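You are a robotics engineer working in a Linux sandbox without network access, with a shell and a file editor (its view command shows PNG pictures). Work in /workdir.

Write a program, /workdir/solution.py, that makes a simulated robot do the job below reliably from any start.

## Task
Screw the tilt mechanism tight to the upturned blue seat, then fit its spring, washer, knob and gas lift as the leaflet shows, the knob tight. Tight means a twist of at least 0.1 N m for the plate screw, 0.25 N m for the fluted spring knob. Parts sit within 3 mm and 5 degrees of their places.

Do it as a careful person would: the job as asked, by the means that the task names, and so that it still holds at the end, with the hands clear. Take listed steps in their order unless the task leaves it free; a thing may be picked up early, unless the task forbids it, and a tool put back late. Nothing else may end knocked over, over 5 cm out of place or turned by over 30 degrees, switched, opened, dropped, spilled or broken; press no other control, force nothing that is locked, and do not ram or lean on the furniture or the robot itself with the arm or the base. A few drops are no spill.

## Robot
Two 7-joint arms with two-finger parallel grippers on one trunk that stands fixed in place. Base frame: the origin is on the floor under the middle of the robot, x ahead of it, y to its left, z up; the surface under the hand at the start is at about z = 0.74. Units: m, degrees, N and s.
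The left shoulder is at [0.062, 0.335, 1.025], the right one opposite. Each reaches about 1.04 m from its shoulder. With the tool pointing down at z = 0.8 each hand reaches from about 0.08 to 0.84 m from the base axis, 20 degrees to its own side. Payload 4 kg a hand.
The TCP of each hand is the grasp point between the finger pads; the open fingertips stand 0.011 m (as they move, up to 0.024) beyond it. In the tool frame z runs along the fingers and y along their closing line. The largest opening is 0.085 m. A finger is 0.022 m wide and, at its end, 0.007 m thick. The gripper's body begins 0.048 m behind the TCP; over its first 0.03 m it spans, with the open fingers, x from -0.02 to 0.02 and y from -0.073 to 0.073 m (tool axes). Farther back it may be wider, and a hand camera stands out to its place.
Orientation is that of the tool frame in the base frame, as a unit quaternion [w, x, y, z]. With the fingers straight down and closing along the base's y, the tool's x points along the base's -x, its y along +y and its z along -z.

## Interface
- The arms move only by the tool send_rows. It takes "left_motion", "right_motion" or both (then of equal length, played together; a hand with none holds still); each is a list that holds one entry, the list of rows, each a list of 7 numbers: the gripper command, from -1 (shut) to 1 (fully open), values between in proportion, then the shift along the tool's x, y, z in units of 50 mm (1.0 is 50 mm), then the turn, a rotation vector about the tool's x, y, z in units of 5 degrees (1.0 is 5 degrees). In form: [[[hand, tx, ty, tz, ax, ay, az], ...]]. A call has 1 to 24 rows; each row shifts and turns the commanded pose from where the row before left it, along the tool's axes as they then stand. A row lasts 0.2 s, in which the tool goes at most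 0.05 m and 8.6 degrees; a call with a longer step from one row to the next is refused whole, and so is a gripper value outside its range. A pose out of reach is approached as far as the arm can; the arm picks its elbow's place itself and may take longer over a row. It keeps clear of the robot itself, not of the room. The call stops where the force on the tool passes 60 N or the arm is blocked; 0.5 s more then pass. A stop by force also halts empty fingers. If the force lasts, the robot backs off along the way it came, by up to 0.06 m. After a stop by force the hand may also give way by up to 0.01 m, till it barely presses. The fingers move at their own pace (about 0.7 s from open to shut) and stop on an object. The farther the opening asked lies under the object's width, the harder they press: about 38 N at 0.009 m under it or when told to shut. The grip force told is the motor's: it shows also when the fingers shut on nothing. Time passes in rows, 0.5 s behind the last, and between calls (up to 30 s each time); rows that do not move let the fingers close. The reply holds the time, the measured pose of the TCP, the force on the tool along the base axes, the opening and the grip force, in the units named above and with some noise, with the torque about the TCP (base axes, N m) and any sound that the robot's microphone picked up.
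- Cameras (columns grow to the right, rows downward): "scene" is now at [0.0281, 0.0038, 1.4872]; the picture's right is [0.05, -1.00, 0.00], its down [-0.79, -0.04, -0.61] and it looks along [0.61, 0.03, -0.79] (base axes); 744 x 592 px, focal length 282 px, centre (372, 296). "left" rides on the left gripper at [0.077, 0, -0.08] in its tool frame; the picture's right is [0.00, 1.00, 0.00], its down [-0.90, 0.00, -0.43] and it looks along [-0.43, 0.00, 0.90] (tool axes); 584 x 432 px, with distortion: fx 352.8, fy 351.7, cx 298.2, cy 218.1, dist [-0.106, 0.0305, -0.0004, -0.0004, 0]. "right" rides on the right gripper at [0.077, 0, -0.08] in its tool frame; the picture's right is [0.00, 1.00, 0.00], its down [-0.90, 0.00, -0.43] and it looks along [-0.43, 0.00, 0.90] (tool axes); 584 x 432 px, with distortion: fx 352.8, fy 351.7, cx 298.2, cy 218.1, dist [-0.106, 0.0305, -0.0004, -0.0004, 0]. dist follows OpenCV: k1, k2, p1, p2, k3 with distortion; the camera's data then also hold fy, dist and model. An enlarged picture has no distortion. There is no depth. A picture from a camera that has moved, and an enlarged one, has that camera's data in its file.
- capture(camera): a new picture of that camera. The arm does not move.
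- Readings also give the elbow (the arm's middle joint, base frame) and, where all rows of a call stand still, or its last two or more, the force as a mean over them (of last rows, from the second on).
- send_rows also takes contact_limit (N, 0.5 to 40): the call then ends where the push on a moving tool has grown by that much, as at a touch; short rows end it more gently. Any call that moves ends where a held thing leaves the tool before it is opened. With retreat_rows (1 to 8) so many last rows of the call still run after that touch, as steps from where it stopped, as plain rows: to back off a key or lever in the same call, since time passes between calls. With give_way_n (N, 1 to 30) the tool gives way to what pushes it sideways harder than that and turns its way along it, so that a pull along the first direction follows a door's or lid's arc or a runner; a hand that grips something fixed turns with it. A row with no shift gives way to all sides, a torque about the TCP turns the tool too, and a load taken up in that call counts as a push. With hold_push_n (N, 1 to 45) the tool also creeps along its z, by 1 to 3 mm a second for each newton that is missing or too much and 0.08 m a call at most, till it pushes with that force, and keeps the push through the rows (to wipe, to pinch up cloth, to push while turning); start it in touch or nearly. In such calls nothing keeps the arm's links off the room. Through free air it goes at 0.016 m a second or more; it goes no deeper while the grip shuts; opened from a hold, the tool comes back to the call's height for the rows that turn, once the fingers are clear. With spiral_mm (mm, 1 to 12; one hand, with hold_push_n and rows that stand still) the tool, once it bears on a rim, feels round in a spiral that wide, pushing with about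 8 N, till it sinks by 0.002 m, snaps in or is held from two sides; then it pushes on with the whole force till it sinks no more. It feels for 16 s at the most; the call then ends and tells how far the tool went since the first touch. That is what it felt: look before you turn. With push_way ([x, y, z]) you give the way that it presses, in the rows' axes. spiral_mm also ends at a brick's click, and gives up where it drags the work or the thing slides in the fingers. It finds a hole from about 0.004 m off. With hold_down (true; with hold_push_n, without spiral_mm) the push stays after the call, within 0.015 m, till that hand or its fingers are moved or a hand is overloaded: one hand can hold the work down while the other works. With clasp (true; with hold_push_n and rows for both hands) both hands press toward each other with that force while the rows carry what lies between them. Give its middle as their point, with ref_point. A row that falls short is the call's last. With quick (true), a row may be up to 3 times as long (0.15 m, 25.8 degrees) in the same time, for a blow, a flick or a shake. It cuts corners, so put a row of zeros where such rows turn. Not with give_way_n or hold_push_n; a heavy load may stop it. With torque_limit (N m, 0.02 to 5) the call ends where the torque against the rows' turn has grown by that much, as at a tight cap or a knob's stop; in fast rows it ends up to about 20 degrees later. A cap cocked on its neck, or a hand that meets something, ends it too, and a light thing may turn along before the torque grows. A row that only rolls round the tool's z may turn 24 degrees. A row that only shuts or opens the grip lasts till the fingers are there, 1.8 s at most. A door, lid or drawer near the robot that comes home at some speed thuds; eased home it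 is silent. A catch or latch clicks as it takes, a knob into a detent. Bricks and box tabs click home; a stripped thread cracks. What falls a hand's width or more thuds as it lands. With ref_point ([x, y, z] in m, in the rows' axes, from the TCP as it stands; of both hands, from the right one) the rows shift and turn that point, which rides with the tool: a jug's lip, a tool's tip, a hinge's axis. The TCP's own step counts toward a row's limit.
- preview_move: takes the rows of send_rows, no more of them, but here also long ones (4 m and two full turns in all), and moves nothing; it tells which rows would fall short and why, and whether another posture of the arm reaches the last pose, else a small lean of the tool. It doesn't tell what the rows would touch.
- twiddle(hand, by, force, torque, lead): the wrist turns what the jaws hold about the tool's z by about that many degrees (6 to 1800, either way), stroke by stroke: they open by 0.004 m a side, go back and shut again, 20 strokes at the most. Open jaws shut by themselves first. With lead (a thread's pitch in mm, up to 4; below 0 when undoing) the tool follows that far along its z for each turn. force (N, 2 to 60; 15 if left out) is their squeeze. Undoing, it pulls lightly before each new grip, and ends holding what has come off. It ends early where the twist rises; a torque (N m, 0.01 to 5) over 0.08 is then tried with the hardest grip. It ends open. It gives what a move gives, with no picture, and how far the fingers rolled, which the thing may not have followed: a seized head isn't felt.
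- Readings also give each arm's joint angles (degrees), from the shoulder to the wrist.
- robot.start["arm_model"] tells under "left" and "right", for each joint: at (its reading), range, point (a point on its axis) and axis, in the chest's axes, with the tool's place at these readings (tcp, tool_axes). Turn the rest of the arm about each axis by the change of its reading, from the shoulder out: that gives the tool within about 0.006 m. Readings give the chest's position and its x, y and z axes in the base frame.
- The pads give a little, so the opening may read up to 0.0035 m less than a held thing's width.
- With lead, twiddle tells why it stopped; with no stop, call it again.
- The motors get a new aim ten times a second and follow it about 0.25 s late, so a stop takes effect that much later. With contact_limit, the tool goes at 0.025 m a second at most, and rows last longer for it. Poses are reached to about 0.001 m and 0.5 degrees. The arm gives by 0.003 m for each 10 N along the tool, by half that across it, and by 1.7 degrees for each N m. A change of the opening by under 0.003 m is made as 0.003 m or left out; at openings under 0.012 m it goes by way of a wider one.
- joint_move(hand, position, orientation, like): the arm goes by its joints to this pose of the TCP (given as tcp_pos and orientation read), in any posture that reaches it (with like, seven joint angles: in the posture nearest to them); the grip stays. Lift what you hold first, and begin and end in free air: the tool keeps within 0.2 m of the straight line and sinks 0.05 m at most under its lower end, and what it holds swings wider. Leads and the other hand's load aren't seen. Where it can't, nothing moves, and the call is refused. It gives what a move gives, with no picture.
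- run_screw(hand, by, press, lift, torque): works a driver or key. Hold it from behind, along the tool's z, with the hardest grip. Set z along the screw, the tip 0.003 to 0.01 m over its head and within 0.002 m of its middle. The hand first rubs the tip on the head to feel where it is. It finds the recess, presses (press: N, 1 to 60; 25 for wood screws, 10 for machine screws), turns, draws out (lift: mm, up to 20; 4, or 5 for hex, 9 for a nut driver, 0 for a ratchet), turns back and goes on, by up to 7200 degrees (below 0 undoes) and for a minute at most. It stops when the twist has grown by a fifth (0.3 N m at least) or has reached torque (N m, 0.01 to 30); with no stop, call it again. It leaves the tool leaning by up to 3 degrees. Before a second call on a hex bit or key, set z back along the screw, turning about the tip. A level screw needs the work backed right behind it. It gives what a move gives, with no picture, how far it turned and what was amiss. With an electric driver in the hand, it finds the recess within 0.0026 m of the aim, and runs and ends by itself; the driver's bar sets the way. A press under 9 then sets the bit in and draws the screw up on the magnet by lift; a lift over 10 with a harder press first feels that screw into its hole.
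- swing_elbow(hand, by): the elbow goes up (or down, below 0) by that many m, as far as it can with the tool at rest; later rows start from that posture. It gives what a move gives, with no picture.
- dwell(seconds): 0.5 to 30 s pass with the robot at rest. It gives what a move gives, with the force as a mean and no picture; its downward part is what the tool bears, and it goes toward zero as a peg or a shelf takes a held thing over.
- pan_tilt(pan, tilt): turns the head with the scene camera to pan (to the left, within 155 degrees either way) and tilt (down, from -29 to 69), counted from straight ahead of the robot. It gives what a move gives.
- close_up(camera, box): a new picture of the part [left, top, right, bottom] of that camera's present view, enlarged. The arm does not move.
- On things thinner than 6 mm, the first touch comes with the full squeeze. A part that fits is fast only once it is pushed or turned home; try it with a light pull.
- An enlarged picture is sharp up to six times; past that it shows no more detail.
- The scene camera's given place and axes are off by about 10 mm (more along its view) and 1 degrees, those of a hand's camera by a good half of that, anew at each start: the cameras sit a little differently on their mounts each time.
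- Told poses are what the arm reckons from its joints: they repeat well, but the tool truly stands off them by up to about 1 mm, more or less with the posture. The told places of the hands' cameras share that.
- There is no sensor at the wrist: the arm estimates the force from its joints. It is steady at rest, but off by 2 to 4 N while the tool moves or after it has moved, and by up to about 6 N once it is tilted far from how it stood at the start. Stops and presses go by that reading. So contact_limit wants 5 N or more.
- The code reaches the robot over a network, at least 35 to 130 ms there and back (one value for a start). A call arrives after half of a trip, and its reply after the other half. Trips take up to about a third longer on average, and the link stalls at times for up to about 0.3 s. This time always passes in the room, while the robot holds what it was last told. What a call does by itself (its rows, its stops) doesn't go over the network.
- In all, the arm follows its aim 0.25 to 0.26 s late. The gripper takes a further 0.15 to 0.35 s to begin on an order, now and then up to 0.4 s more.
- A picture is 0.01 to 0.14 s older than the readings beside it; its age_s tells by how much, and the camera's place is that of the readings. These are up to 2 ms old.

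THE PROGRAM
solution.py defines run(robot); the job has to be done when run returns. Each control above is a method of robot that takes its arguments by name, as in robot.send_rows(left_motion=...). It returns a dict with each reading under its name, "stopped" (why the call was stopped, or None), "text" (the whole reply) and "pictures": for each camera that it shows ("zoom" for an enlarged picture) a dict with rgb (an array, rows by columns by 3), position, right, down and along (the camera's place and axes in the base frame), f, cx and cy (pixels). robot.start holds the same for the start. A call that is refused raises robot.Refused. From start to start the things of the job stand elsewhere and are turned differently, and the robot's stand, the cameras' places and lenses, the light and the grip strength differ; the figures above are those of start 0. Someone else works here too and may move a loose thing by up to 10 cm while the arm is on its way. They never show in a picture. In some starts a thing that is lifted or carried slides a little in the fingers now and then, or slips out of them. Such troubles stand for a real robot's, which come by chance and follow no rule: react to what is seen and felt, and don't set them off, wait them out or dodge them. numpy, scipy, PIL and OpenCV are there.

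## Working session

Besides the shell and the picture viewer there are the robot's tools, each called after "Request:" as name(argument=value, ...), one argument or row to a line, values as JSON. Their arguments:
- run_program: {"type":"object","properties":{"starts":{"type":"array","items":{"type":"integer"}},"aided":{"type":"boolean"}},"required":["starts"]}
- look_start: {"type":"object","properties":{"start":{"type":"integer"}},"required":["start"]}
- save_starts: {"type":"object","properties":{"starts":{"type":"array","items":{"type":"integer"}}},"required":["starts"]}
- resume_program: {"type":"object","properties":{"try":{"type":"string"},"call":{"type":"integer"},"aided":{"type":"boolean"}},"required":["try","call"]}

Start 0 reads:
time_s: 0.0
left_tcp_pos: [0.5395, 0.0598, 1.0854]
left_orientation: [0.0, 0.001, 1.0, 0.001]
left_contact_force: [0.0, 0.0, 0.0]
left_wrist_torque: [0.0, 0.0, 0.0]
left_opening: 0.0851
left_gripper_force: 0.1
left_joint angles: [21.2, 35.6, -18.8, 51.1, 10.9, 94.7, 144.4]
left_elbow: [0.289, 0.2482, 1.368]
right_tcp_pos: [0.464, -0.4502, 1.077]
right_orientation: [0.001, 0.0, 1.0, -0.001]
right_contact_force: [0.0, 0.0, 0.0]
right_wrist_torque: [0.0, 0.0, 0.0]
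right_opening: 0.0851
right_gripper_force: 0.1
right_joint angles: [26.7, 22.2, 64.3, 84.6, -20.0, 85.6, -142.5]
right_elbow: [0.211, -0.264, 1.412]
chest position: [-0.0, 0.0, 1.0248]
chest axes: [[1.0, 0.0, 0.0], [0.0, 1.0, 0.0], [0.0, 0.0, 1.0]]
head pan, tilt: [2.6, 52.1]
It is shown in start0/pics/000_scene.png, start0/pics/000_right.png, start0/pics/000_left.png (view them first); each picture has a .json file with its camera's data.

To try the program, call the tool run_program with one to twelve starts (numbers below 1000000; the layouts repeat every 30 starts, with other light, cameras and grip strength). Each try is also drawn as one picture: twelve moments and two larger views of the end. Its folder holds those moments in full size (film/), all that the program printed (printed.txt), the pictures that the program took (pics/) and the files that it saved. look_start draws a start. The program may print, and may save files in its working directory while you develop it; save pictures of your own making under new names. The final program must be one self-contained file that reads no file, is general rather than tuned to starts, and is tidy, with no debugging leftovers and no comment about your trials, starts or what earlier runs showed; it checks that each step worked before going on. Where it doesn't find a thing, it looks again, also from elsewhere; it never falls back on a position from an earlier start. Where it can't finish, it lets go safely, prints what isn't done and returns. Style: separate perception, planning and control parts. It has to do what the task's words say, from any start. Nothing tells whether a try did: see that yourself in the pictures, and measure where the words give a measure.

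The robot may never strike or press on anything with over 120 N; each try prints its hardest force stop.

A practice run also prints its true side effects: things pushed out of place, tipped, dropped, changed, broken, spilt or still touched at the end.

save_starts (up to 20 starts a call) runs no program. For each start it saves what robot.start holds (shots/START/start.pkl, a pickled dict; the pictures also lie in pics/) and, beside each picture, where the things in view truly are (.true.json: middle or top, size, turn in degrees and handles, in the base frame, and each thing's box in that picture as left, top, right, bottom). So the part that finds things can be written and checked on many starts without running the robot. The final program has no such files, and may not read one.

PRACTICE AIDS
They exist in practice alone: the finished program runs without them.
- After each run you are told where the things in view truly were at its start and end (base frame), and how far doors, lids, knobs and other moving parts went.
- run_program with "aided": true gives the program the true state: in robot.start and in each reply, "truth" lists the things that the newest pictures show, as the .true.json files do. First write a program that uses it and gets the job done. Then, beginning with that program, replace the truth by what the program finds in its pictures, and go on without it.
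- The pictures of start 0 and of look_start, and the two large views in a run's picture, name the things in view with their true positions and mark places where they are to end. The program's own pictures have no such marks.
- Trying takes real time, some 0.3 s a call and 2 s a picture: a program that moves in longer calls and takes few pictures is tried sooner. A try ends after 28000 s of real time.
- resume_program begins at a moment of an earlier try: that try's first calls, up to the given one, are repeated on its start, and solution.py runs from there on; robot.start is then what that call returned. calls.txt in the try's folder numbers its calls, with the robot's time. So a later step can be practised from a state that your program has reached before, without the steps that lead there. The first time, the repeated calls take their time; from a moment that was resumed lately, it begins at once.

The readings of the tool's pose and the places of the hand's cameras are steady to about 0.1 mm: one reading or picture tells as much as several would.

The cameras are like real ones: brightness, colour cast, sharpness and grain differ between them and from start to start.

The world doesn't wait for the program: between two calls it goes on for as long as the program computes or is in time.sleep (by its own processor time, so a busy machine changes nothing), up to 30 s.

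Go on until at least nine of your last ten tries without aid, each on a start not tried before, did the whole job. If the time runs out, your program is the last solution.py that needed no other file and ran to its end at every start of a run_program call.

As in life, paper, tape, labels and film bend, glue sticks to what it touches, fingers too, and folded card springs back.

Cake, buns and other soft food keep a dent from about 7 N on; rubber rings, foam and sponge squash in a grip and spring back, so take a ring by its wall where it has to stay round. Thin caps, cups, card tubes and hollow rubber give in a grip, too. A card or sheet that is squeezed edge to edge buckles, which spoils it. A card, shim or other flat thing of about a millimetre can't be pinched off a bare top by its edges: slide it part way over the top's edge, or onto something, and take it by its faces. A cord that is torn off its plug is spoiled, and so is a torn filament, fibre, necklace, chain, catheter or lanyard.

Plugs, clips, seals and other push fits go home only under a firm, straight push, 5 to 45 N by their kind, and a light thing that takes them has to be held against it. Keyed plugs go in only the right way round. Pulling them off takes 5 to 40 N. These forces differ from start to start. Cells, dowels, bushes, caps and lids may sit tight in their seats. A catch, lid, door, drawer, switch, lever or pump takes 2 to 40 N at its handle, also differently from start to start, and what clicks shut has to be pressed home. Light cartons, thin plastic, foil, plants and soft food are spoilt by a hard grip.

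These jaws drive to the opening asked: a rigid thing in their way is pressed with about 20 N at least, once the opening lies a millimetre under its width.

```bash
cd /workdir; ls -laR . | head -50; nproc; free -g; python3 -c "import numpy, scipy, cv2, PIL; print(numpy.__version__, scipy.__version__, cv2.__version__, PIL.__version__)"; cat start0/pics/*.json
```

```text
.:
total 16
drwxr-xr-x  4 agent agent 4096 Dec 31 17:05 .
drwxr-xr-x 22 root  root  4096 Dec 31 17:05 ..
drwxr-xr-x  2 agent agent 4096 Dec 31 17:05 pics
drwxr-xr-x  3 agent agent 4096 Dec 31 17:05 start0

./pics:
total 8
drwxr-xr-x 2 agent agent 4096 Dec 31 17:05 .
drwxr-xr-x 4 agent agent 4096 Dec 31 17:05 ..

./start0:
total 12
drwxr-xr-x 3 agent agent 4096 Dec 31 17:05 .
drwxr-xr-x 4 agent agent 4096 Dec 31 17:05 ..
drwxr-xr-x 2 agent agent 4096 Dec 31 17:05 pics

./start0/pics:
total 1288
drwxr-xr-x 2 agent agent   4096 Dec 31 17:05 .
drwxr-xr-x 3 agent agent   4096 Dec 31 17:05 ..
-rw-r--r-- 1 agent agent    274 Jan  1  1970 000_left.json
-rw-r--r-- 1 agent agent 317201 Jan  1  1970 000_left.png
-rw-r--r-- 1 agent agent    275 Jan  1  1970 000_right.json
-rw-r--r-- 1 agent agent 314187 Jan  1  1970 000_right.png
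-rw-r--r-- 1 agent agent    198 Jan  1  1970 000_scene.json
-rw-r--r-- 1 agent agent 663030 Jan  1  1970 000_scene.png
2
               total        used        free      shared  buff/cache   available
Mem:               3           0           3           0           0           3
Swap:              0           0           0
2.3.5 1.16.1 4.12.0 12.3.0
{"position": [0.4633, 0.0589, 1.1647], "right": [0.0023, 1.0, 0.0017], "down": [0.9026, -0.0028, 0.4304], "along": [0.4304, 0.0005, -0.9026], "f": 352.8, "cx": 298.2, "cy": 218.1, "fy": 351.7, "dist": [-0.106, 0.0305, -0.0004, -0.0004, 0], "model": "radial", "age_s": 0.037}{"position": [0.3868, -0.4508, 1.1558], "right": [0.0006, 1.0, -0.0005], "down": [0.902, -0.0003, 0.4316], "along": [0.4316, -0.0007, -0.902], "f": 352.8, "cx": 298.2, "cy": 218.1, "fy": 351.7, "dist": [-0.106, 0.0305, -0.0004, -0.0004, 0], "model": "radial", "age_s": 0.033}{"position": [0.0281, 0.0038, 1.4872], "right": [0.0461, -0.9989, 0.0], "down": [-0.7886, -0.0364, -0.6138], "along": [0.6131, 0.0283, -0.7895], "f": 281.8, "cx": 372.0, "cy": 296.0, "age_s": 0.028}
```

View /workdir/start0/pics/000_scene.png

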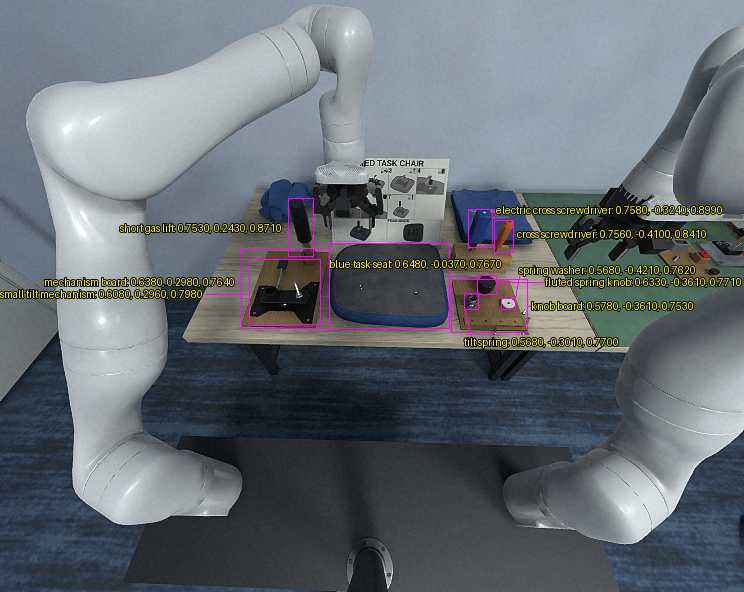

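View /workdir/start0/pics/000_right.png

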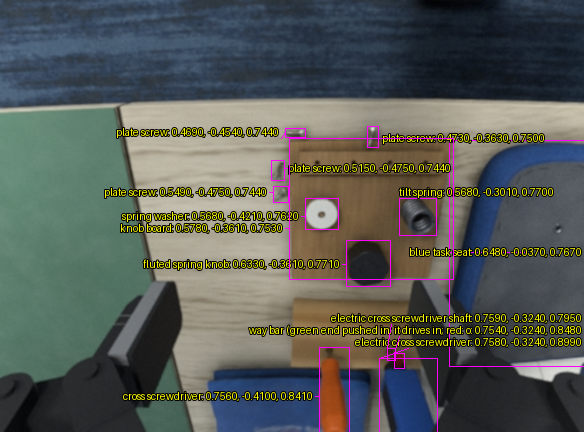

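View /workdir/start0/pics/000_left.png

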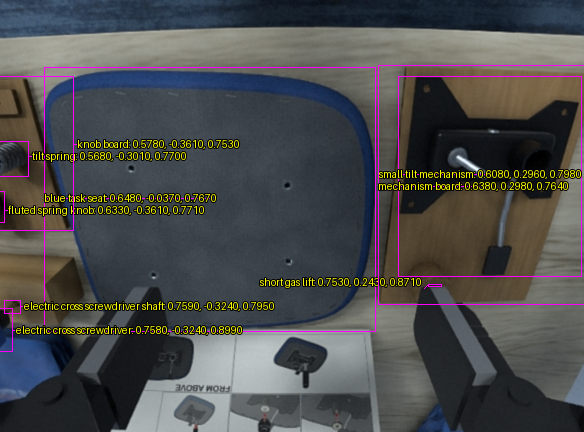

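Request:
save_starts(
  starts=[0,1,2,3,4,5,6,7,8,9,10,11,12,13,14,15,16,17,18,19],
)

```text
shots/0: start.pkl, pics/000_scene.true.json, pics/000_right.true.json, pics/000_left.true.json
shots/1: start.pkl, pics/000_scene.true.json, pics/000_right.true.json, pics/000_left.true.json
shots/2: start.pkl, pics/000_scene.true.json, pics/000_right.true.json, pics/000_left.true.json
shots/3: start.pkl, pics/000_scene.true.json, pics/000_right.true.json, pics/000_left.true.json
shots/4: start.pkl, pics/000_scene.true.json, pics/000_right.true.json, pics/000_left.true.json
shots/5: start.pkl, pics/000_scene.true.json, pics/000_right.true.json, pics/000_left.true.json
shots/6: start.pkl, pics/000_scene.true.json, pics/000_right.true.json, pics/000_left.true.json
shots/7: start.pkl, pics/000_scene.true.json, pics/000_right.true.json, pics/000_left.true.json
shots/8: start.pkl, pics/000_scene.true.json, pics/000_right.true.json, pics/000_left.true.json
shots/9: start.pkl, pics/000_scene.true.json, pics/000_right.true.json, pics/000_left.true.json
shots/10: start.pkl, pics/000_scene.true.json, pics/000_right.true.json, pics/000_left.true.json
shots/11: start.pkl, pics/000_scene.true.json, pics/000_right.true.json, pics/000_left.true.json
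shots/12: start.pkl, pics/000_scene.true.json, pics/000_right.true.json, pics/000_left.true.json
shots/13: start.pkl, pics/000_scene.true.json, pics/000_right.true.json, pics/000_left.true.json
shots/14: start.pkl, pics/000_scene.true.json, pics/000_right.true.json, pics/000_left.true.json
shots/15: start.pkl, pics/000_scene.true.json, pics/000_right.true.json, pics/000_left.true.json
shots/16: start.pkl, pics/000_scene.true.json, pics/000_right.true.json, pics/000_left.true.json
shots/17: start.pkl, pics/000_scene.true.json, pics/000_right.true.json, pics/000_left.true.json
shots/18: start.pkl, pics/000_scene.true.json, pics/000_right.true.json, pics/000_left.true.json
shots/19: start.pkl, pics/000_scene.true.json, pics/000_right.true.json, pics/000_left.true.json
```

Request:
look_start(
  start=1,
)

```text
time_s: 0.0
left_tcp_pos: [0.3694, 0.0686, 1.1503]
left_orientation: [-0.001, 0.0, 1.0, 0.0]
left_contact_force: [0.0, 0.0, 0.0]
left_wrist_torque: [0.0, 0.0, 0.0]
left_opening: 0.0852
left_gripper_force: 0.1
left_joint angles: [40.9, 12.6, 1.3, 73.0, -0.4, 94.5, 140.3]
left_elbow: [0.133, 0.274, 1.435]
right_tcp_pos: [0.417, -0.3487, 1.129]
right_orientation: [0.0, 0.0, 1.0, 0.0]
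right_contact_force: [0.0, 0.0, 0.0]
right_wrist_torque: [0.0, 0.0, 0.0]
right_opening: 0.0852
right_gripper_force: 0.0
right_joint angles: [116.2, -34.9, 75.0, 86.6, 34.3, 101.2, 143.4]
right_elbow: [0.1727, -0.537, 1.3729]
chest position: [0.0001, -0.0, 1.0251]
chest axes: [[1.0, 0.0, 0.0], [0.0, 1.0, 0.0], [0.0, 0.0, 1.0]]
head pan, tilt: [3.7, 52.0]
pictures: runs/002_start1/pics/000_scene.png, runs/002_start1/pics/000_right.png, runs/002_start1/pics/000_left.png
```

Request:
save_starts(
  starts=[20,21,22,23,24,25,26,27,28,29],
)

```text
shots/20: start.pkl, pics/000_scene.true.json, pics/000_right.true.json, pics/000_left.true.json
shots/21: start.pkl, pics/000_scene.true.json, pics/000_right.true.json, pics/000_left.true.json
shots/22: start.pkl, pics/000_scene.true.json, pics/000_right.true.json, pics/000_left.true.json
shots/23: start.pkl, pics/000_scene.true.json, pics/000_right.true.json, pics/000_left.true.json
shots/24: start.pkl, pics/000_scene.true.json, pics/000_right.true.json, pics/000_left.true.json
shots/25: start.pkl, pics/000_scene.true.json, pics/000_right.true.json, pics/000_left.true.json
shots/26: start.pkl, pics/000_scene.true.json, pics/000_right.true.json, pics/000_left.true.json
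shots/27: start.pkl, pics/000_scene.true.json, pics/000_right.true.json, pics/000_left.true.json
shots/28: start.pkl, pics/000_scene.true.json, pics/000_right.true.json, pics/000_left.true.json
shots/29: start.pkl, pics/000_scene.true.json, pics/000_right.true.json, pics/000_left.true.json
```

```bash
cd /workdir; ls -R shots/0; for f in shots/0/pics/*.true.json; do echo $f; cat $f; echo; done; python3 -c "
import pickle
s=pickle.load(open('shots/0/start.pkl','rb'))
for k,v in s.items():
    if k=='pictures':
        for c,p in v.items(): print(c,{a:(b if a!='rgb' else b.shape) for a,b in p.items()})
    else: print(k,v)
"
```

```text
shots/0:
pics
start.pkl

shots/0/pics:
000_left.json
000_left.png
000_left.true.json
000_right.json
000_right.png
000_right.true.json
000_scene.json
000_scene.png
000_scene.true.json
shots/0/pics/000_left.true.json
{"time_s": 0.0, "things": [{"name": "blue task seat", "centre": [0.648, -0.037, 0.767], "size": [0.383, 0.348, 0.055], "yaw": -90.0, "tilt": 0, "foot_top_z": [0.74, 0.795], "box": [44, 67, 375, 331]}, {"name": "small tilt mechanism", "centre": [0.608, 0.296, 0.798], "size": [0.204, 0.25, 0.098], "yaw": -90.0, "tilt": 0, "foot_top_z": [0.749, 0.847], "box": [398, 76, 581, 276]}, {"name": "tilt spring", "centre": [0.568, -0.301, 0.77], "size": [0.035, 0.035, 0.042], "yaw": -90.0, "tilt": 0, "foot_top_z": [0.749, 0.791], "box": [-6, 141, 28, 176]}, {"name": "spring washer", "centre": [0.568, -0.421, 0.762], "size": [0.04, 0.04, 0.007], "yaw": -90.0, "tilt": 0, "foot_top_z": [0.759, 0.766]}, {"name": "short gas lift", "centre": [0.753, 0.243, 0.871], "size": [0.05, 0.05, 0.245], "yaw": -90.0, "tilt": 0, "foot_top_z": [0.749, 0.994], "box": [428, 284, 441, 286]}, {"name": "plate screw", "centre": [0.473, -0.363, 0.75], "size": [0.011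, 0.011, 0.024], "yaw": 166.0, "tilt": 114, "foot_top_z": [0.74, 0.759]}, {"name": "plate screw", "centre": [0.515, -0.475, 0.744], "size": [0.011, 0.011, 0.024], "yaw": 64.0, "tilt": 82, "foot_top_z": [0.736, 0.752]}, {"name": "plate screw", "centre": [0.549, -0.475, 0.744], "size": [0.011, 0.011, 0.024], "yaw": -102.0, "tilt": 81, "foot_top_z": [0.736, 0.752]}, {"name": "plate screw", "centre": [0.469, -0.454, 0.744], "size": [0.011, 0.011, 0.024], "yaw": -148.0, "tilt": 81, "foot_top_z": [0.736, 0.752]}, {"name": "fluted spring knob", "centre": [0.633, -0.361, 0.771], "size": [0.054, 0.054, 0.045], "yaw": -90.0, "tilt": 0, "foot_top_z": [0.749, 0.794], "box": [-6, 191, 4, 222]}, {"name": "knob board", "centre": [0.578, -0.361, 0.753], "size": [0.2, 0.2, 0.027], "yaw": -90.0, "tilt": 0, "foot_top_z": [0.74, 0.767], "box": [-6, 76, 73, 230]}, {"name": "cross screwdriver", "centre": [0.756, -0.41, 0.841], "size": [0.032, 0.028, 0.19], "yaw": -92.0, "tilt": 1, "foot_top_z": [0.746, 0.936]}, {"name": "electric cross screwdriver", "centre": [0.758, -0.324, 0.899], "size": [0.042, 0.042, 0.134], "yaw": -92.0, "tilt": 0, "foot_top_z": [0.832, 0.966], "box": [-5, 308, 12, 351]}, {"name": "way bar (green end pushed in: it drives in; red: o", "centre": [0.754, -0.324, 0.848], "moves": "slides", "axis": [-1.0, 0.04, -0.01], "now": 0.005, "shut_open": [-0.005, 0.005]}, {"name": "mechanism board", "centre": [0.638, 0.298, 0.764], "size": [0.23, 0.33, 0.049], "yaw": -90.0, "tilt": 0, "foot_top_z": [0.74, 0.789], "box": [378, 65, 598, 304]}, {"name": "electric cross screwdriver shaft", "centre": [0.759, -0.324, 0.795], "moves": "turns", "axis": [-0.01, 0.0, 1.0], "pivot": [0.759, -0.324, 0.746], "now": -0.1, "shut_open": [0.0, 360.0], "box": [4, 300, 20, 313]}]}
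shots/0/pics/000_right.true.json
{"time_s": 0.0, "things": [{"name": "blue task seat", "centre": [0.648, -0.037, 0.767], "size": [0.383, 0.348, 0.055], "yaw": -90.0, "tilt": 0, "foot_top_z": [0.74, 0.795], "box": [449, 140, 601, 366]}, {"name": "small tilt mechanism", "centre": [0.608, 0.296, 0.798], "size": [0.204, 0.25, 0.098], "yaw": -90.0, "tilt": 0, "foot_top_z": [0.749, 0.847]}, {"name": "tilt spring", "centre": [0.568, -0.301, 0.77], "size": [0.035, 0.035, 0.042], "yaw": -90.0, "tilt": 0, "foot_top_z": [0.749, 0.791], "box": [399, 198, 436, 235]}, {"name": "spring washer", "centre": [0.568, -0.421, 0.762], "size": [0.04, 0.04, 0.007], "yaw": -90.0, "tilt": 0, "foot_top_z": [0.759, 0.766], "box": [305, 198, 338, 229]}, {"name": "short gas lift", "centre": [0.753, 0.243, 0.871], "size": [0.05, 0.05, 0.245], "yaw": -90.0, "tilt": 0, "foot_top_z": [0.749, 0.994]}, {"name": "plate screw", "centre": [0.473, -0.363, 0.75], "size": [0.011, 0.011, 0.024], "yaw": 166.0, "tilt": 114, "foot_top_z": [0.74, 0.759], "box": [367, 126, 378, 147]}, {"name": "plate screw", "centre": [0.515, -0.475, 0.744], "size": [0.011, 0.011, 0.024], "yaw": 64.0, "tilt": 82, "foot_top_z": [0.736, 0.752], "box": [271, 160, 284, 180]}, {"name": "plate screw", "centre": [0.549, -0.475, 0.744], "size": [0.011, 0.011, 0.024], "yaw": -102.0, "tilt": 81, "foot_top_z": [0.736, 0.752], "box": [273, 186, 288, 202]}, {"name": "plate screw", "centre": [0.469, -0.454, 0.744], "size": [0.011, 0.011, 0.024], "yaw": -148.0, "tilt": 81, "foot_top_z": [0.736, 0.752], "box": [285, 128, 305, 137]}, {"name": "fluted spring knob", "centre": [0.633, -0.361, 0.771], "size": [0.054, 0.054, 0.045], "yaw": -90.0, "tilt": 0, "foot_top_z": [0.749, 0.794], "box": [346, 240, 390, 286]}, {"name": "knob board", "centre": [0.578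, -0.361, 0.753], "size": [0.2, 0.2, 0.027], "yaw": -90.0, "tilt": 0, "foot_top_z": [0.74, 0.767], "box": [289, 138, 453, 279]}, {"name": "cross screwdriver", "centre": [0.756, -0.41, 0.841], "size": [0.032, 0.028, 0.19], "yaw": -92.0, "tilt": 1, "foot_top_z": [0.746, 0.936], "box": [319, 347, 349, 441]}, {"name": "electric cross screwdriver", "centre": [0.758, -0.324, 0.899], "size": [0.042, 0.042, 0.134], "yaw": -92.0, "tilt": 0, "foot_top_z": [0.832, 0.966], "box": [379, 358, 437, 449]}, {"name": "way bar (green end pushed in: it drives in; red: o", "centre": [0.754, -0.324, 0.848], "moves": "slides", "axis": [-1.0, 0.04, -0.01], "now": 0.005, "shut_open": [-0.005, 0.005], "box": [394, 353, 404, 368]}, {"name": "mechanism board", "centre": [0.638, 0.298, 0.764], "size": [0.23, 0.33, 0.049], "yaw": -90.0, "tilt": 0, "foot_top_z": [0.74, 0.789]}, {"name": "electric cross screwdriver shaft", "centre": [0.759, -0.324, 0.795], "moves": "turns", "axis": [-0.01, 0.0, 1.0], "pivot": [0.759, -0.324, 0.746], "now": -0.1, "shut_open": [0.0, 360.0], "box": [387, 348, 395, 360]}]}
shots/0/pics/000_scene.true.json
{"time_s": 0.0, "things": [{"name": "blue task seat", "centre": [0.648, -0.037, 0.767], "size": [0.383, 0.348, 0.055], "yaw": -90.0, "tilt": 0, "foot_top_z": [0.74, 0.795], "box": [329, 243, 449, 328]}, {"name": "small tilt mechanism", "centre": [0.608, 0.296, 0.798], "size": [0.204, 0.25, 0.098], "yaw": -90.0, "tilt": 0, "foot_top_z": [0.749, 0.847], "box": [249, 259, 320, 324]}, {"name": "tilt spring", "centre": [0.568, -0.301, 0.77], "size": [0.035, 0.035, 0.042], "yaw": -90.0, "tilt": 0, "foot_top_z": [0.749, 0.791], "box": [464, 293, 478, 309]}, {"name": "spring washer", "centre": [0.568, -0.421, 0.762], "size": [0.04, 0.04, 0.007], "yaw": -90.0, "tilt": 0, "foot_top_z":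 [0.759, 0.766], "box": [501, 298, 515, 309]}, {"name": "short gas lift", "centre": [0.753, 0.243, 0.871], "size": [0.05, 0.05, 0.245], "yaw": -90.0, "tilt": 0, "foot_top_z": [0.749, 0.994], "box": [288, 198, 313, 256]}, {"name": "plate screw", "centre": [0.473, -0.363, 0.75], "size": [0.011, 0.011, 0.024], "yaw": 166.0, "tilt": 114, "foot_top_z": [0.74, 0.759]}, {"name": "plate screw", "centre": [0.515, -0.475, 0.744], "size": [0.011, 0.011, 0.024], "yaw": 64.0, "tilt": 82, "foot_top_z": [0.736, 0.752]}, {"name": "plate screw", "centre": [0.549, -0.475, 0.744], "size": [0.011, 0.011, 0.024], "yaw": -102.0, "tilt": 81, "foot_top_z": [0.736, 0.752]}, {"name": "plate screw", "centre": [0.469, -0.454, 0.744], "size": [0.011, 0.011, 0.024], "yaw": -148.0, "tilt": 81, "foot_top_z": [0.736, 0.752]}, {"name": "fluted spring knob", "centre": [0.633, -0.361, 0.771], "size": [0.054, 0.054, 0.045], "yaw": -90.0, "tilt": 0, "foot_top_z": [0.749, 0.794], "box": [477, 275, 496, 294]}, {"name": "knob board", "centre": [0.578, -0.361, 0.753], "size": [0.2, 0.2, 0.027], "yaw": -90.0, "tilt": 0, "foot_top_z": [0.74, 0.767], "box": [451, 279, 527, 332]}, {"name": "cross screwdriver", "centre": [0.756, -0.41, 0.841], "size": [0.032, 0.028, 0.19], "yaw": -92.0, "tilt": 1, "foot_top_z": [0.746, 0.936], "box": [494, 220, 513, 252]}, {"name": "electric cross screwdriver", "centre": [0.758, -0.324, 0.899], "size": [0.042, 0.042, 0.134], "yaw": -92.0, "tilt": 0, "foot_top_z": [0.832, 0.966], "box": [468, 209, 492, 247]}, {"name": "way bar (green end pushed in: it drives in; red: o", "centre": [0.754, -0.324, 0.848], "moves": "slides", "axis": [-1.0, 0.04, -0.01], "now": 0.005, "shut_open": [-0.005, 0.005]}, {"name": "mechanism board", "centre": [0.638, 0.298, 0.764], "size": [0.23, 0.33, 0.049],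 "yaw": -90.0, "tilt": 0, "foot_top_z": [0.74, 0.789], "box": [241, 248, 329, 328]}, {"name": "electric cross screwdriver shaft", "centre": [0.759, -0.324, 0.795], "moves": "turns", "axis": [-0.01, 0.0, 1.0], "pivot": [0.759, -0.324, 0.746], "now": -0.1, "shut_open": [0.0, 360.0]}]}
stopped None
text time_s: 0.0
left_tcp_pos: [0.5395, 0.0598, 1.0854]
left_orientation: [0.0, 0.001, 1.0, 0.001]
left_contact_force: [0.0, 0.0, 0.0]
left_wrist_torque: [0.0, 0.0, 0.0]
left_opening: 0.0851
left_gripper_force: 0.1
left_joint angles: [21.2, 35.6, -18.8, 51.1, 10.9, 94.7, 144.4]
left_elbow: [0.289, 0.2482, 1.368]
right_tcp_pos: [0.464, -0.4502, 1.077]
right_orientation: [0.001, 0.0, 1.0, -0.001]
right_contact_force: [0.0, 0.0, 0.0]
right_wrist_torque: [0.0, 0.0, 0.0]
right_opening: 0.0851
right_gripper_force: 0.1
right_joint angles: [26.7, 22.2, 64.3, 84.6, -20.0, 85.6, -142.5]
right_elbow: [0.211, -0.264, 1.412]
chest position: [-0.0, 0.0, 1.0248]
chest axes: [[1.0, 0.0, 0.0], [0.0, 1.0, 0.0], [0.0, 0.0, 1.0]]
head pan, tilt: [2.6, 52.1]
time_s 0.0
left_tcp_pos [0.5395, 0.0598, 1.0854]
left_orientation [0.0, 0.001, 1.0, 0.001]
left_contact_force [0.0, 0.0, 0.0]
left_wrist_torque [0.0, 0.0, 0.0]
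left_opening 0.0851
left_gripper_force 0.1
left_joint angles [21.2, 35.6, -18.8, 51.1, 10.9, 94.7, 144.4]
left_elbow [0.289, 0.2482, 1.368]
right_tcp_pos [0.464, -0.4502, 1.077]
right_orientation [0.001, 0.0, 1.0, -0.001]
right_contact_force [0.0, 0.0, 0.0]
right_wrist_torque [0.0, 0.0, 0.0]
right_opening 0.0851
right_gripper_force 0.1
right_joint angles [26.7, 22.2, 64.3, 84.6, -20.0, 85.6, -142.5]
right_elbow [0.211, -0.264, 1.412]
chest position [-0.0, 0.0, 1.0248]
chest axes [[1.0, 0.0, 0.0], [0.0, 1.0, 0.0], [0.0, 0.0, 1.0]]
head pan, tilt [2.6, 52.1]
scene {'position': array([0.0281, 0.0038, 1.4872]), 'right': array([ 0.0461, -0.9989,  0.    ]), 'down': array([-0.7886, -0.0364, -0.6138]), 'along': array([ 0.6131,  0.0283, -0.7895]), 'f': 281.8, 'cx': 372.0, 'cy': 296.0, 'age_s': 0.028, 'rgb': (592, 744, 3)}
right {'position': array([ 0.3868, -0.4508,  1.1558]), 'right': array([ 6.e-04,  1.e+00, -5.e-04]), 'down': array([ 9.020e-01, -3.000e-04,  4.316e-01]), 'along': array([ 4.316e-01, -7.000e-04, -9.020e-01]), 'f': 352.8, 'cx': 298.2, 'cy': 218.1, 'fy': 351.7, 'dist': array([-0.106 ,  0.0305, -0.0004, -0.0004,  0.    ]), 'model': 'radial', 'age_s': 0.033, 'rgb': (432, 584, 3)}
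left {'position': array([0.4633, 0.0589, 1.1647]), 'right': array([0.0023, 1.    , 0.0017]), 'down': array([ 0.9026, -0.0028,  0.4304]), 'along': array([ 4.304e-01,  5.000e-04, -9.026e-01]), 'f': 352.8, 'cx': 298.2, 'cy': 218.1, 'fy': 351.7, 'dist': array([-0.106 ,  0.0305, -0.0004, -0.0004,  0.    ]), 'model': 'radial', 'age_s': 0.037, 'rgb': (432, 584, 3)}
arm_model {'left': {'at': [21.15, 35.6, -18.76, 51.09, 10.9, 94.72, 144.39], 'range': [[-175.0, 175.0], [-126.0, 126.0], [-175.0, 175.0], [2.0, 145.0], [-175.0, 175.0], [-117.0, 117.0], [-175.0, 175.0]], 'point': [[0.06, 0.33, -0.1284], [0.0619, 0.335, 0.0], [0.1785, 0.2968, 0.1711], [0.2889, 0.2475, 0.3433], [0.4539, 0.1213, 0.3616], [0.5395, 0.0596, 0.3702], [0.5395, 0.0596, 0.2028]], 'axis': [[0.0, 0.0, -1.0], [0.3609, 0.9326, 0.0], [0.5429, -0.2101, 0.8131], [0.5856, 0.7887, -0.1872], [0.8094, -0.5815, 0.0819], [0.5834, 0.8122, 0.0012], [0.0004, 0.0012, -1.0]], 'slides': [False, False, False, False, False, False, False], 'tcp': [0.5396, 0.0598, 0.0607], 'tool_axes': [[-1.0, 0.0014, -0.0004], [0.0014, 1.0, 0.0012], [0.0004, 0.0012, -1.0]]}, 'right': {'at': [26.7, 22.18, 64.35, 84.58, -19.99, 85.56, -142.52], 'range': [[-175.0, 175.0], [-126.0, 126.0], [-175.0, 175.0], [2.0, 145.0], [-175.0, 175.0], [-117.0, 117.0], [-175.0, 175.0]], 'point': [[0.06, -0.33, -0.1284], [0.0624, -0.3348, 0.0], [0.1362, -0.3048, 0.1948], [0.2107, -0.2643, 0.3874], [0.3792, -0.3858, 0.3696], [0.4632, -0.4499, 0.3616], [0.4636, -0.4499, 0.1941]], 'axis': [[0.0, 0.0, 1.0], [-0.4493, 0.8934, 0.0], [-0.3373, -0.1696, -0.926], [0.5512, 0.7618, -0.3404], [-0.7916, 0.6064, 0.0753], [0.6082, 0.7938, 0.0005], [-0.002, 0.0009, 1.0]], 'slides': [False, False, False, False, False, False, False], 'tcp': [0.4639, -0.4501, 0.0521], 'tool_axes': [[-1.0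, -0.0004, -0.002], [-0.0004, 1.0, -0.0009], [0.002, -0.0009, -1.0]]}}
```

View /workdir/runs/002_start1/pics/000_scene.png

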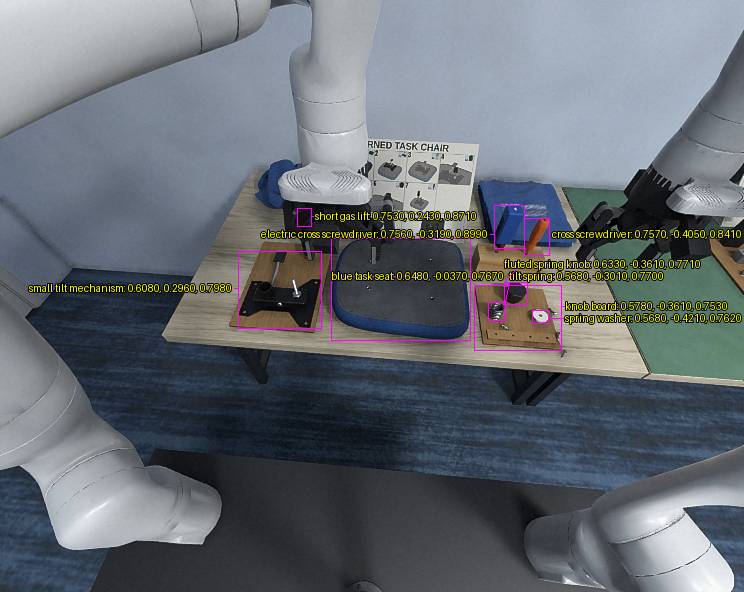

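```bash
cd /workdir; cat > tab.py <<'E'
import json,pickle,numpy as np
for s in range(30):
    t=json.load(open(f'shots/{s}/pics/000_scene.true.json'))['things']
    st=pickle.load(open(f'shots/{s}/start.pkl','rb'))
    print('---',s,st['left_tcp_pos'],st['right_tcp_pos'],st['pictures']['scene']['position'],st['pictures']['scene']['f'],st['pictures']['left']['f'],st['chest position'])
    for o in t:
        if 'size' in o: print('   ',o['name'][:22].ljust(22),o['centre'],o['size'],o['yaw'],o['tilt'],o['foot_top_z'])
        elif 'way' in o['name']: print('    way',o['centre'],o['axis'],o['now'])
E
python3 tab.py | head -150
```

```text
--- 0 [0.5395, 0.0598, 1.0854] [0.464, -0.4502, 1.077] [0.0281 0.0038 1.4872] 281.8 352.8 [-0.0, 0.0, 1.0248]
    blue task seat         [0.648, -0.037, 0.767] [0.383, 0.348, 0.055] -90.0 0 [0.74, 0.795]
    small tilt mechanism   [0.608, 0.296, 0.798] [0.204, 0.25, 0.098] -90.0 0 [0.749, 0.847]
    tilt spring            [0.568, -0.301, 0.77] [0.035, 0.035, 0.042] -90.0 0 [0.749, 0.791]
    spring washer          [0.568, -0.421, 0.762] [0.04, 0.04, 0.007] -90.0 0 [0.759, 0.766]
    short gas lift         [0.753, 0.243, 0.871] [0.05, 0.05, 0.245] -90.0 0 [0.749, 0.994]
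    plate screw            [0.473, -0.363, 0.75] [0.011, 0.011, 0.024] 166.0 114 [0.74, 0.759]
    plate screw            [0.515, -0.475, 0.744] [0.011, 0.011, 0.024] 64.0 82 [0.736, 0.752]
    plate screw            [0.549, -0.475, 0.744] [0.011, 0.011, 0.024] -102.0 81 [0.736, 0.752]
    plate screw            [0.469, -0.454, 0.744] [0.011, 0.011, 0.024] -148.0 81 [0.736, 0.752]
    fluted spring knob     [0.633, -0.361, 0.771] [0.054, 0.054, 0.045] -90.0 0 [0.749, 0.794]
    knob board             [0.578, -0.361, 0.753] [0.2, 0.2, 0.027] -90.0 0 [0.74, 0.767]
    cross screwdriver      [0.756, -0.41, 0.841] [0.032, 0.028, 0.19] -92.0 1 [0.746, 0.936]
    electric cross screwdr [0.758, -0.324, 0.899] [0.042, 0.042, 0.134] -92.0 0 [0.832, 0.966]
    way [0.754, -0.324, 0.848] [-1.0, 0.04, -0.01] 0.005
    mechanism board        [0.638, 0.298, 0.764] [0.23, 0.33, 0.049] -90.0 0 [0.74, 0.789]
--- 1 [0.3694, 0.0686, 1.1503] [0.417, -0.3487, 1.129] [0.0283 0.0055 1.4873] 327.0 352.8 [0.0001, -0.0, 1.0251]
    blue task seat         [0.648, -0.037, 0.767] [0.383, 0.348, 0.055] -90.0 0 [0.74, 0.795]
    small tilt mechanism   [0.608, 0.296, 0.798] [0.204, 0.25, 0.098] -90.0 0 [0.749, 0.847]
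    tilt spring            [0.568, -0.301, 0.77] [0.035, 0.035, 0.042] -90.0 0 [0.749, 0.791]
    spring washer          [0.568, -0.421, 0.762] [0.04, 0.04, 0.007] -90.0 0 [0.759, 0.766]
    short gas lift         [0.753, 0.243, 0.871] [0.05, 0.05, 0.245] -90.0 0 [0.749, 0.994]
    plate screw            [0.513, -0.459, 0.753] [0.011, 0.011, 0.024] -129.0 81 [0.745, 0.761]
    plate screw            [0.597, -0.467, 0.749] [0.011, 0.011, 0.024] -122.0 110 [0.74, 0.758]
    plate screw            [0.466, -0.465, 0.744] [0.011, 0.011, 0.024] -152.0 81 [0.736, 0.752]
    plate screw            [0.528, -0.325, 0.753] [0.011, 0.011, 0.024] -64.0 81 [0.745, 0.761]
    fluted spring knob     [0.633, -0.361, 0.771] [0.054, 0.054, 0.045] -90.0 0 [0.749, 0.794]
    electric cross screwdr [0.756, -0.319, 0.899] [0.042, 0.042, 0.134] -90.0 0 [0.832, 0.966]
    knob board             [0.578, -0.361, 0.753] [0.2, 0.2, 0.027] -90.0 0 [0.74, 0.767]
    cross screwdriver      [0.757, -0.405, 0.841] [0.032, 0.028, 0.19] -90.0 1 [0.746, 0.936]
    way [0.752, -0.319, 0.848] [-1.0, 0.0, -0.01] 0.005
--- 2 [0.4422, 0.1251, 1.1074] [0.4151, -0.1974, 1.1056] [0.0279 0.0095 1.4875] 306.5 352.8 [-0.0, -0.0, 1.0247]
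    blue task seat         [0.648, 0.034, 0.767] [0.383, 0.348, 0.055] -90.0 0 [0.74, 0.795]
    small tilt mechanism   [0.612, 0.37, 0.798] [0.204, 0.25, 0.098] -84.0 0 [0.749, 0.847]
    tilt spring            [0.568, -0.231, 0.77] [0.035, 0.035, 0.042] -90.0 0 [0.749, 0.791]
    spring washer          [0.568, -0.351, 0.762] [0.04, 0.04, 0.007] -90.0 0 [0.759, 0.766]
    short gas lift         [0.761, 0.332, 0.871] [0.05, 0.05, 0.245] -84.0 0 [0.749, 0.994]
    plate screw            [0.615, -0.407, 0.744] [0.011, 0.011, 0.024] 74.0 82 [0.736, 0.752]
    plate screw            [0.462, -0.212, 0.744] [0.011, 0.011, 0.024] 44.0 82 [0.735, 0.753]
    plate screw            [0.503, -0.356, 0.761] [0.011, 0.011, 0.024] 75.0 0 [0.749, 0.773]
    plate screw            [0.661, -0.399, 0.744] [0.011, 0.011, 0.024] 112.0 81 [0.736, 0.752]
    fluted spring knob     [0.633, -0.291, 0.771] [0.054, 0.054, 0.045] -90.0 0 [0.749, 0.794]
    electric cross screwdr [0.756, -0.248, 0.899] [0.042, 0.042, 0.134] -90.0 0 [0.832, 0.966]
    knob board             [0.578, -0.291, 0.753] [0.2, 0.2, 0.027] -90.0 0 [0.74, 0.767]
    way [0.752, -0.248, 0.848] [-1.0, 0.0, -0.01] 0.005
    cross screwdriver      [0.757, -0.334, 0.841] [0.032, 0.028, 0.19] -90.0 1 [0.746, 0.936]
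--- 3 [0.4364, 0.1441, 1.0842] [0.4015, -0.2238, 1.155] [0.0285 0.0052 1.4877] 333.0 352.8 [-0.0, 0.0001, 1.0249]
    blue task seat         [0.648, 0.034, 0.767] [0.383, 0.348, 0.055] -90.0 0 [0.74, 0.795]
    small tilt mechanism   [0.608, 0.367, 0.798] [0.204, 0.25, 0.098] -90.0 0 [0.749, 0.847]
    tilt spring            [0.568, -0.231, 0.77] [0.035, 0.035, 0.042] -90.0 0 [0.749, 0.791]
    spring washer          [0.568, -0.351, 0.762] [0.04, 0.04, 0.007] -90.0 0 [0.759, 0.766]
    short gas lift         [0.753, 0.314, 0.871] [0.05, 0.05, 0.245] -90.0 0 [0.749, 0.994]
    plate screw            [0.466, -0.234, 0.744] [0.011, 0.011, 0.024] -51.0 82 [0.736, 0.752]
    plate screw            [0.543, -0.304, 0.753] [0.011, 0.011, 0.024] -165.0 81 [0.745, 0.761]
    plate screw            [0.503, -0.313, 0.761] [0.011, 0.011, 0.024] -90.0 0 [0.749, 0.773]
    plate screw            [0.473, -0.367, 0.749] [0.011, 0.011, 0.024] -119.0 54 [0.736, 0.761]
    fluted spring knob     [0.651, -0.446, 0.766] [0.054, 0.054, 0.045] 3.0 90 [0.733, 0.799]
    electric cross screwdr [0.756, -0.248, 0.899] [0.042, 0.042, 0.134] -90.0 0 [0.832, 0.966]
    knob board             [0.578, -0.291, 0.753] [0.2, 0.2, 0.027] -90.0 0 [0.74, 0.767]
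--- 4 [0.4307, 0.1614, 1.1477] [0.4133, -0.2013, 1.0884] [0.0243 0.0207 1.4855] 339.7 352.8 [-0.0, -0.0001, 1.0247]
    blue task seat         [0.648, 0.105, 0.767] [0.383, 0.348, 0.055] -90.0 0 [0.74, 0.795]
    small tilt mechanism   [0.608, 0.438, 0.798] [0.204, 0.25, 0.098] -90.0 0 [0.749, 0.847]
    tilt spring            [0.568, -0.16, 0.77] [0.035, 0.035, 0.042] -90.0 0 [0.749, 0.791]
    spring washer          [0.568, -0.28, 0.762] [0.04, 0.04, 0.007] -90.0 0 [0.759, 0.766]
    short gas lift         [0.753, 0.385, 0.871] [0.05, 0.05, 0.245] -90.0 0 [0.749, 0.994]
    plate screw            [0.471, -0.227, 0.748] [0.011, 0.011, 0.024] 130.0 106 [0.74, 0.757]
    plate screw            [0.503, -0.241, 0.761] [0.011, 0.011, 0.024] -177.0 0 [0.749, 0.773]
    plate screw            [0.636, -0.307, 0.753] [0.011, 0.011, 0.024] -144.0 81 [0.745, 0.761]
    plate screw            [0.503, -0.286, 0.761] [0.011, 0.011, 0.024] -90.0 0 [0.749, 0.773]
    fluted spring knob     [0.633, -0.22, 0.771] [0.054, 0.054, 0.045] -90.0 0 [0.749, 0.794]
    knob board             [0.578, -0.22, 0.753] [0.2, 0.2, 0.027] -90.0 0 [0.74, 0.767]
    electric cross screwdr [0.756, -0.178, 0.899] [0.042, 0.042, 0.134] -90.0 0 [0.832, 0.966]
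    cross screwdriver      [0.757, -0.264, 0.841] [0.032, 0.028, 0.19] -90.0 1 [0.746, 0.936]
    way [0.752, -0.178, 0.848] [-1.0, 0.0, -0.01] 0.005
--- 5 [0.3625, 0.1011, 1.1489] [0.4242, -0.1777, 1.0771] [0.0275 0.0213 1.4896] 298.5 352.8 [-0.0002, -0.0, 1.0248]
    blue task seat         [0.648, 0.105, 0.767] [0.383, 0.348, 0.055] -90.0 0 [0.74, 0.795]
    small tilt mechanism   [0.608, 0.438, 0.798] [0.204, 0.25, 0.098] -90.0 0 [0.749, 0.847]
    tilt spring            [0.568, -0.16, 0.77] [0.035, 0.035, 0.042] -90.0 0 [0.749, 0.791]
    spring washer          [0.568, -0.28, 0.762] [0.04, 0.04, 0.007] -90.0 0 [0.759, 0.766]
    short gas lift         [0.753, 0.385, 0.871] [0.05, 0.05, 0.245] -90.0 0 [0.749, 0.994]
    plate screw            [0.525, -0.227, 0.753] [0.011, 0.011, 0.024] -172.0 81 [0.745, 0.761]
    plate screw            [0.506, -0.328, 0.749] [0.011, 0.011, 0.024] -77.0 108 [0.739, 0.758]
    plate screw            [0.531, -0.19, 0.753] [0.011, 0.011, 0.024] 91.0 81 [0.745, 0.761]
    plate screw            [0.606, -0.313, 0.753] [0.011, 0.011, 0.024] -139.0 81 [0.745, 0.761]
    fluted spring knob     [0.633, -0.22, 0.771] [0.054, 0.054, 0.045] -90.0 0 [0.749, 0.794]
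    knob board             [0.578, -0.22, 0.753] [0.2, 0.2, 0.027] -90.0 0 [0.74, 0.767]
    electric cross screwdr [0.756, -0.178, 0.899] [0.042, 0.042, 0.134] -90.0 0 [0.832, 0.966]
    way [0.752, -0.178, 0.848] [-1.0, 0.0, -0.01] 0.005
    cross screwdriver      [0.757, -0.264, 0.841] [0.032, 0.028, 0.19] -90.0 1 [0.746, 0.936]
--- 6 [0.4222, 0.1814, 1.0766] [0.4285, -0.1661, 1.111] [0.0273 0.0214 1.4895] 287.3 352.8 [0.0001, 0.0002, 1.0249]
    blue task seat         [0.648, 0.105, 0.767] [0.383, 0.348, 0.055] -90.0 0 [0.74, 0.795]
    small tilt mechanism   [0.608, 0.438, 0.798] [0.204, 0.25, 0.098] -90.0 0 [0.749, 0.847]
    tilt spring            [0.568, -0.16, 0.77] [0.035, 0.035, 0.042] -90.0 0 [0.749, 0.791]
    spring washer          [0.568, -0.28, 0.762] [0.04, 0.04, 0.007] -90.0 0 [0.759, 0.766]
    short gas lift         [0.753, 0.385, 0.871] [0.05, 0.05, 0.245] -90.0 0 [0.749, 0.994]
    plate screw            [0.467, -0.151, 0.744] [0.011, 0.011, 0.024] 45.0 81 [0.736, 0.752]
    plate screw            [0.467, -0.216, 0.748] [0.011, 0.011, 0.024] 144.0 58 [0.735, 0.761]
    plate screw            [0.69, -0.307, 0.744] [0.011, 0.011, 0.024] 7.0 82 [0.736, 0.752]
    plate screw            [0.652, -0.288, 0.753] [0.011, 0.011, 0.024] 18.0 81 [0.745, 0.761]
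    fluted spring knob     [0.633, -0.22, 0.771] [0.054, 0.054, 0.045] -90.0 0 [0.749, 0.794]
    electric cross screwdr [0.756, -0.178, 0.899] [0.042, 0.042, 0.134] -90.0 0 [0.832, 0.966]
    knob board             [0.578, -0.22, 0.753] [0.2, 0.2, 0.027] -90.0 0 [0.74, 0.767]
    way [0.752, -0.178, 0.848] [-1.0, 0.0, -0.01] 0.005
    cross screwdriver      [0.757, -0.264, 0.841] [0.032, 0.028, 0.19] -90.0 1 [0.746, 0.936]
--- 7 [0.4538, 0.0738, 1.0643] [0.3744, -0.2669, 1.1472] [0.0287 0.0047 1.4879] 353.0 352.8 [-0.0001, 0.0001, 1.0248]
    blue task seat         [0.648, -0.037, 0.767] [0.383, 0.348, 0.055] -90.0 0 [0.74, 0.795]
    small tilt mechanism   [0.608, 0.296, 0.798] [0.204, 0.25, 0.098] -90.0 0 [0.749, 0.847]
    tilt spring            [0.568, -0.301, 0.77] [0.035, 0.035, 0.042] -90.0 0 [0.749, 0.791]
    spring washer          [0.568, -0.421, 0.762] [0.04, 0.04, 0.007] -90.0 0 [0.759, 0.766]
    short gas lift         [0.753, 0.243, 0.871] [0.05, 0.05, 0.245] -90.0 0 [0.749, 0.994]
    plate screw            [0.471, -0.422, 0.749] [0.011, 0.011, 0.024] -159.0 110 [0.74, 0.758]
    plate screw            [0.522, -0.45, 0.753] [0.011, 0.011, 0.024] -18.0 81 [0.745, 0.761]
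    plate screw            [0.53, -0.402, 0.753] [0.011, 0.011, 0.024] -3.0 81 [0.745, 0.761]
    plate screw            [0.657, -0.457, 0.753] [0.011, 0.011, 0.024] -117.0 77 [0.744, 0.761]
    fluted spring knob     [0.633, -0.361, 0.771] [0.054, 0.054, 0.045] -90.0 0 [0.749, 0.794]
    mechanism board        [0.638, 0.298, 0.764] [0.23, 0.33, 0.049] -90.0 0 [0.74, 0.789]
--- 8 [0.4447, 0.1166, 1.0948] [0.3983, -0.2294, 1.1414] [0.0283 0.0101 1.4881] 327.4 352.8 [-0.0001, 0.0, 1.0248]
    blue task seat         [0.648, 0.034, 0.767] [0.383, 0.348, 0.055] -90.0 0 [0.74, 0.795]
    small tilt mechanism   [0.608, 0.367, 0.798] [0.204, 0.25, 0.098] -90.0 0 [0.749, 0.847]
    tilt spring            [0.568, -0.231, 0.77] [0.035, 0.035, 0.042] -90.0 0 [0.749, 0.791]
    spring washer          [0.568, -0.351, 0.762] [0.04, 0.04, 0.007] -90.0 0 [0.759, 0.766]
    short gas lift         [0.753, 0.314, 0.871] [0.05, 0.05, 0.245] -90.0 0 [0.749, 0.994]
    plate screw            [0.654, -0.369, 0.753] [0.011, 0.011, 0.024] -143.0 81 [0.745, 0.761]
    plate screw            [0.503, -0.269, 0.761] [0.011, 0.011, 0.024] -90.0 0 [0.749, 0.773]
    plate screw            [0.471, -0.391, 0.749] [0.011, 0.011, 0.024] -149.0 54 [0.737, 0.76]
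    plate screw            [0.466, -0.222, 0.744] [0.011, 0.011, 0.024] 172.0 81 [0.736, 0.752]
    fluted spring knob     [0.633, -0.291, 0.771] [0.054, 0.054, 0.045] -90.0 0 [0.749, 0.794]
    electric cross screwdr [0.756, -0.248, 0.899] [0.042, 0.042, 0.134] -90.0 0 [0.832, 0.966]
    knob board             [0.578, -0.291, 0.753] [0.2, 0.2, 0.027] -90.0 0 [0.74, 0.767]
--- 9 [0.4726, 0.2691, 1.0963] [0.4318, -0.1569, 1.0791] [0.0299 0.0209 1.4927] 312.6 352.8 [0.0, -0.0001, 1.025]
    blue task seat         [0.683, 0.14, 0.767] [0.383, 0.348, 0.055] -90.0 0 [0.74, 0.795]
    small tilt mechanism   [0.643, 0.473, 0.798] [0.204, 0.25, 0.098] -90.0 0 [0.749, 0.847]
    tilt spring            [0.603, -0.125, 0.77] [0.035, 0.035, 0.042] -90.0 0 [0.749, 0.791]
    spring washer          [0.603, -0.245, 0.762] [0.04, 0.04, 0.007] -90.0 0 [0.759, 0.766]
    short gas lift         [0.788, 0.42, 0.871] [0.05, 0.05, 0.245] -90.0 0 [0.749, 0.994]
    plate screw            [0.628, -0.296, 0.748] [0.011, 0.011, 0.024] -116.0 59 [0.736, 0.76]
    plate screw            [0.488, -0.173, 0.744] [0.011, 0.011, 0.024] 123.0 82 [0.736, 0.752]
    plate screw            [0.674, -0.28, 0.753] [0.011, 0.011, 0.024] -138.0 81 [0.745, 0.761]
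    plate screw            [0.518, -0.281, 0.752] [0.011, 0.011, 0.024] -53.0 76 [0.744, 0.761]
    fluted spring knob     [0.668, -0.185, 0.771] [0.054, 0.054, 0.045] -90.0 0 [0.749, 0.794]
    knob board             [0.613, -0.185, 0.753] [0.2, 0.2, 0.027] -90.0 0 [0.74, 0.767]
    electric cross screwdr [0.803, -0.132, 0.899] [0.042, 0.042, 0.134] -94.0 0 [0.832, 0.966]
    cross screwdriver      [0.798, -0.218, 0.841] [0.032, 0.028, 0.19] -94.0 1 [0.746, 0.936]
    way [0.798, -0.132, 0.848] [-1.0, 0.07, -0.01] 0.005
--- 10 [0.4333, 0.1538, 1.0907] [0.4253, -0.1754, 1.0665] [0.0274 0.0133 1.4874] 377.2 352.8 [-0.0001, -0.0, 1.0248]
    blue task seat         [0.648, 0.105, 0.767] [0.383, 0.348, 0.055] -90.0 0 [0.74, 0.795]
    small tilt mechanism   [0.608, 0.442, 0.798] [0.204, 0.25, 0.098] -91.0 0 [0.749, 0.847]
    tilt spring            [0.568, -0.16, 0.77] [0.035, 0.035, 0.042] -90.0 0 [0.749, 0.791]
    spring washer          [0.568, -0.28, 0.762] [0.04, 0.04, 0.007] -90.0 0 [0.759, 0.766]
    short gas lift         [0.752, 0.385, 0.871] [0.05, 0.05, 0.245] -91.0 0 [0.749, 0.994]Traceback (most recent call last):
  File "/workdir/tab.py", line 7, in <module>
    if 'size' in o: print('   ',o['name'][:22].ljust(22),o['centre'],o['size'],o['yaw'],o['tilt'],o['foot_top_z'])
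                    ~~~~~^^^^^^^^^^^^^^^^^^^^^^^^^^^^^^^^^^^^^^^^^^^^^^^^^^^^^^^^^^^^^^^^^^^^^^^^^^^^^^^^^^^^^^^^^
BrokenPipeError: [Errno 32] Broken pipe
```

```bash
cd /workdir; python3 -c "
from PIL import Image
W=Image.new('RGB',(5*400,6*230))
for s in range(30):
    im=Image.open(f'shots/{s}/pics/000_scene.png').crop((172,140,572+20,380)).resize((400,230))
    W.paste(im,((s%5)*400,(s//5)*230))
W.save('pics/all.png')
"
```

```text
(no output)
```

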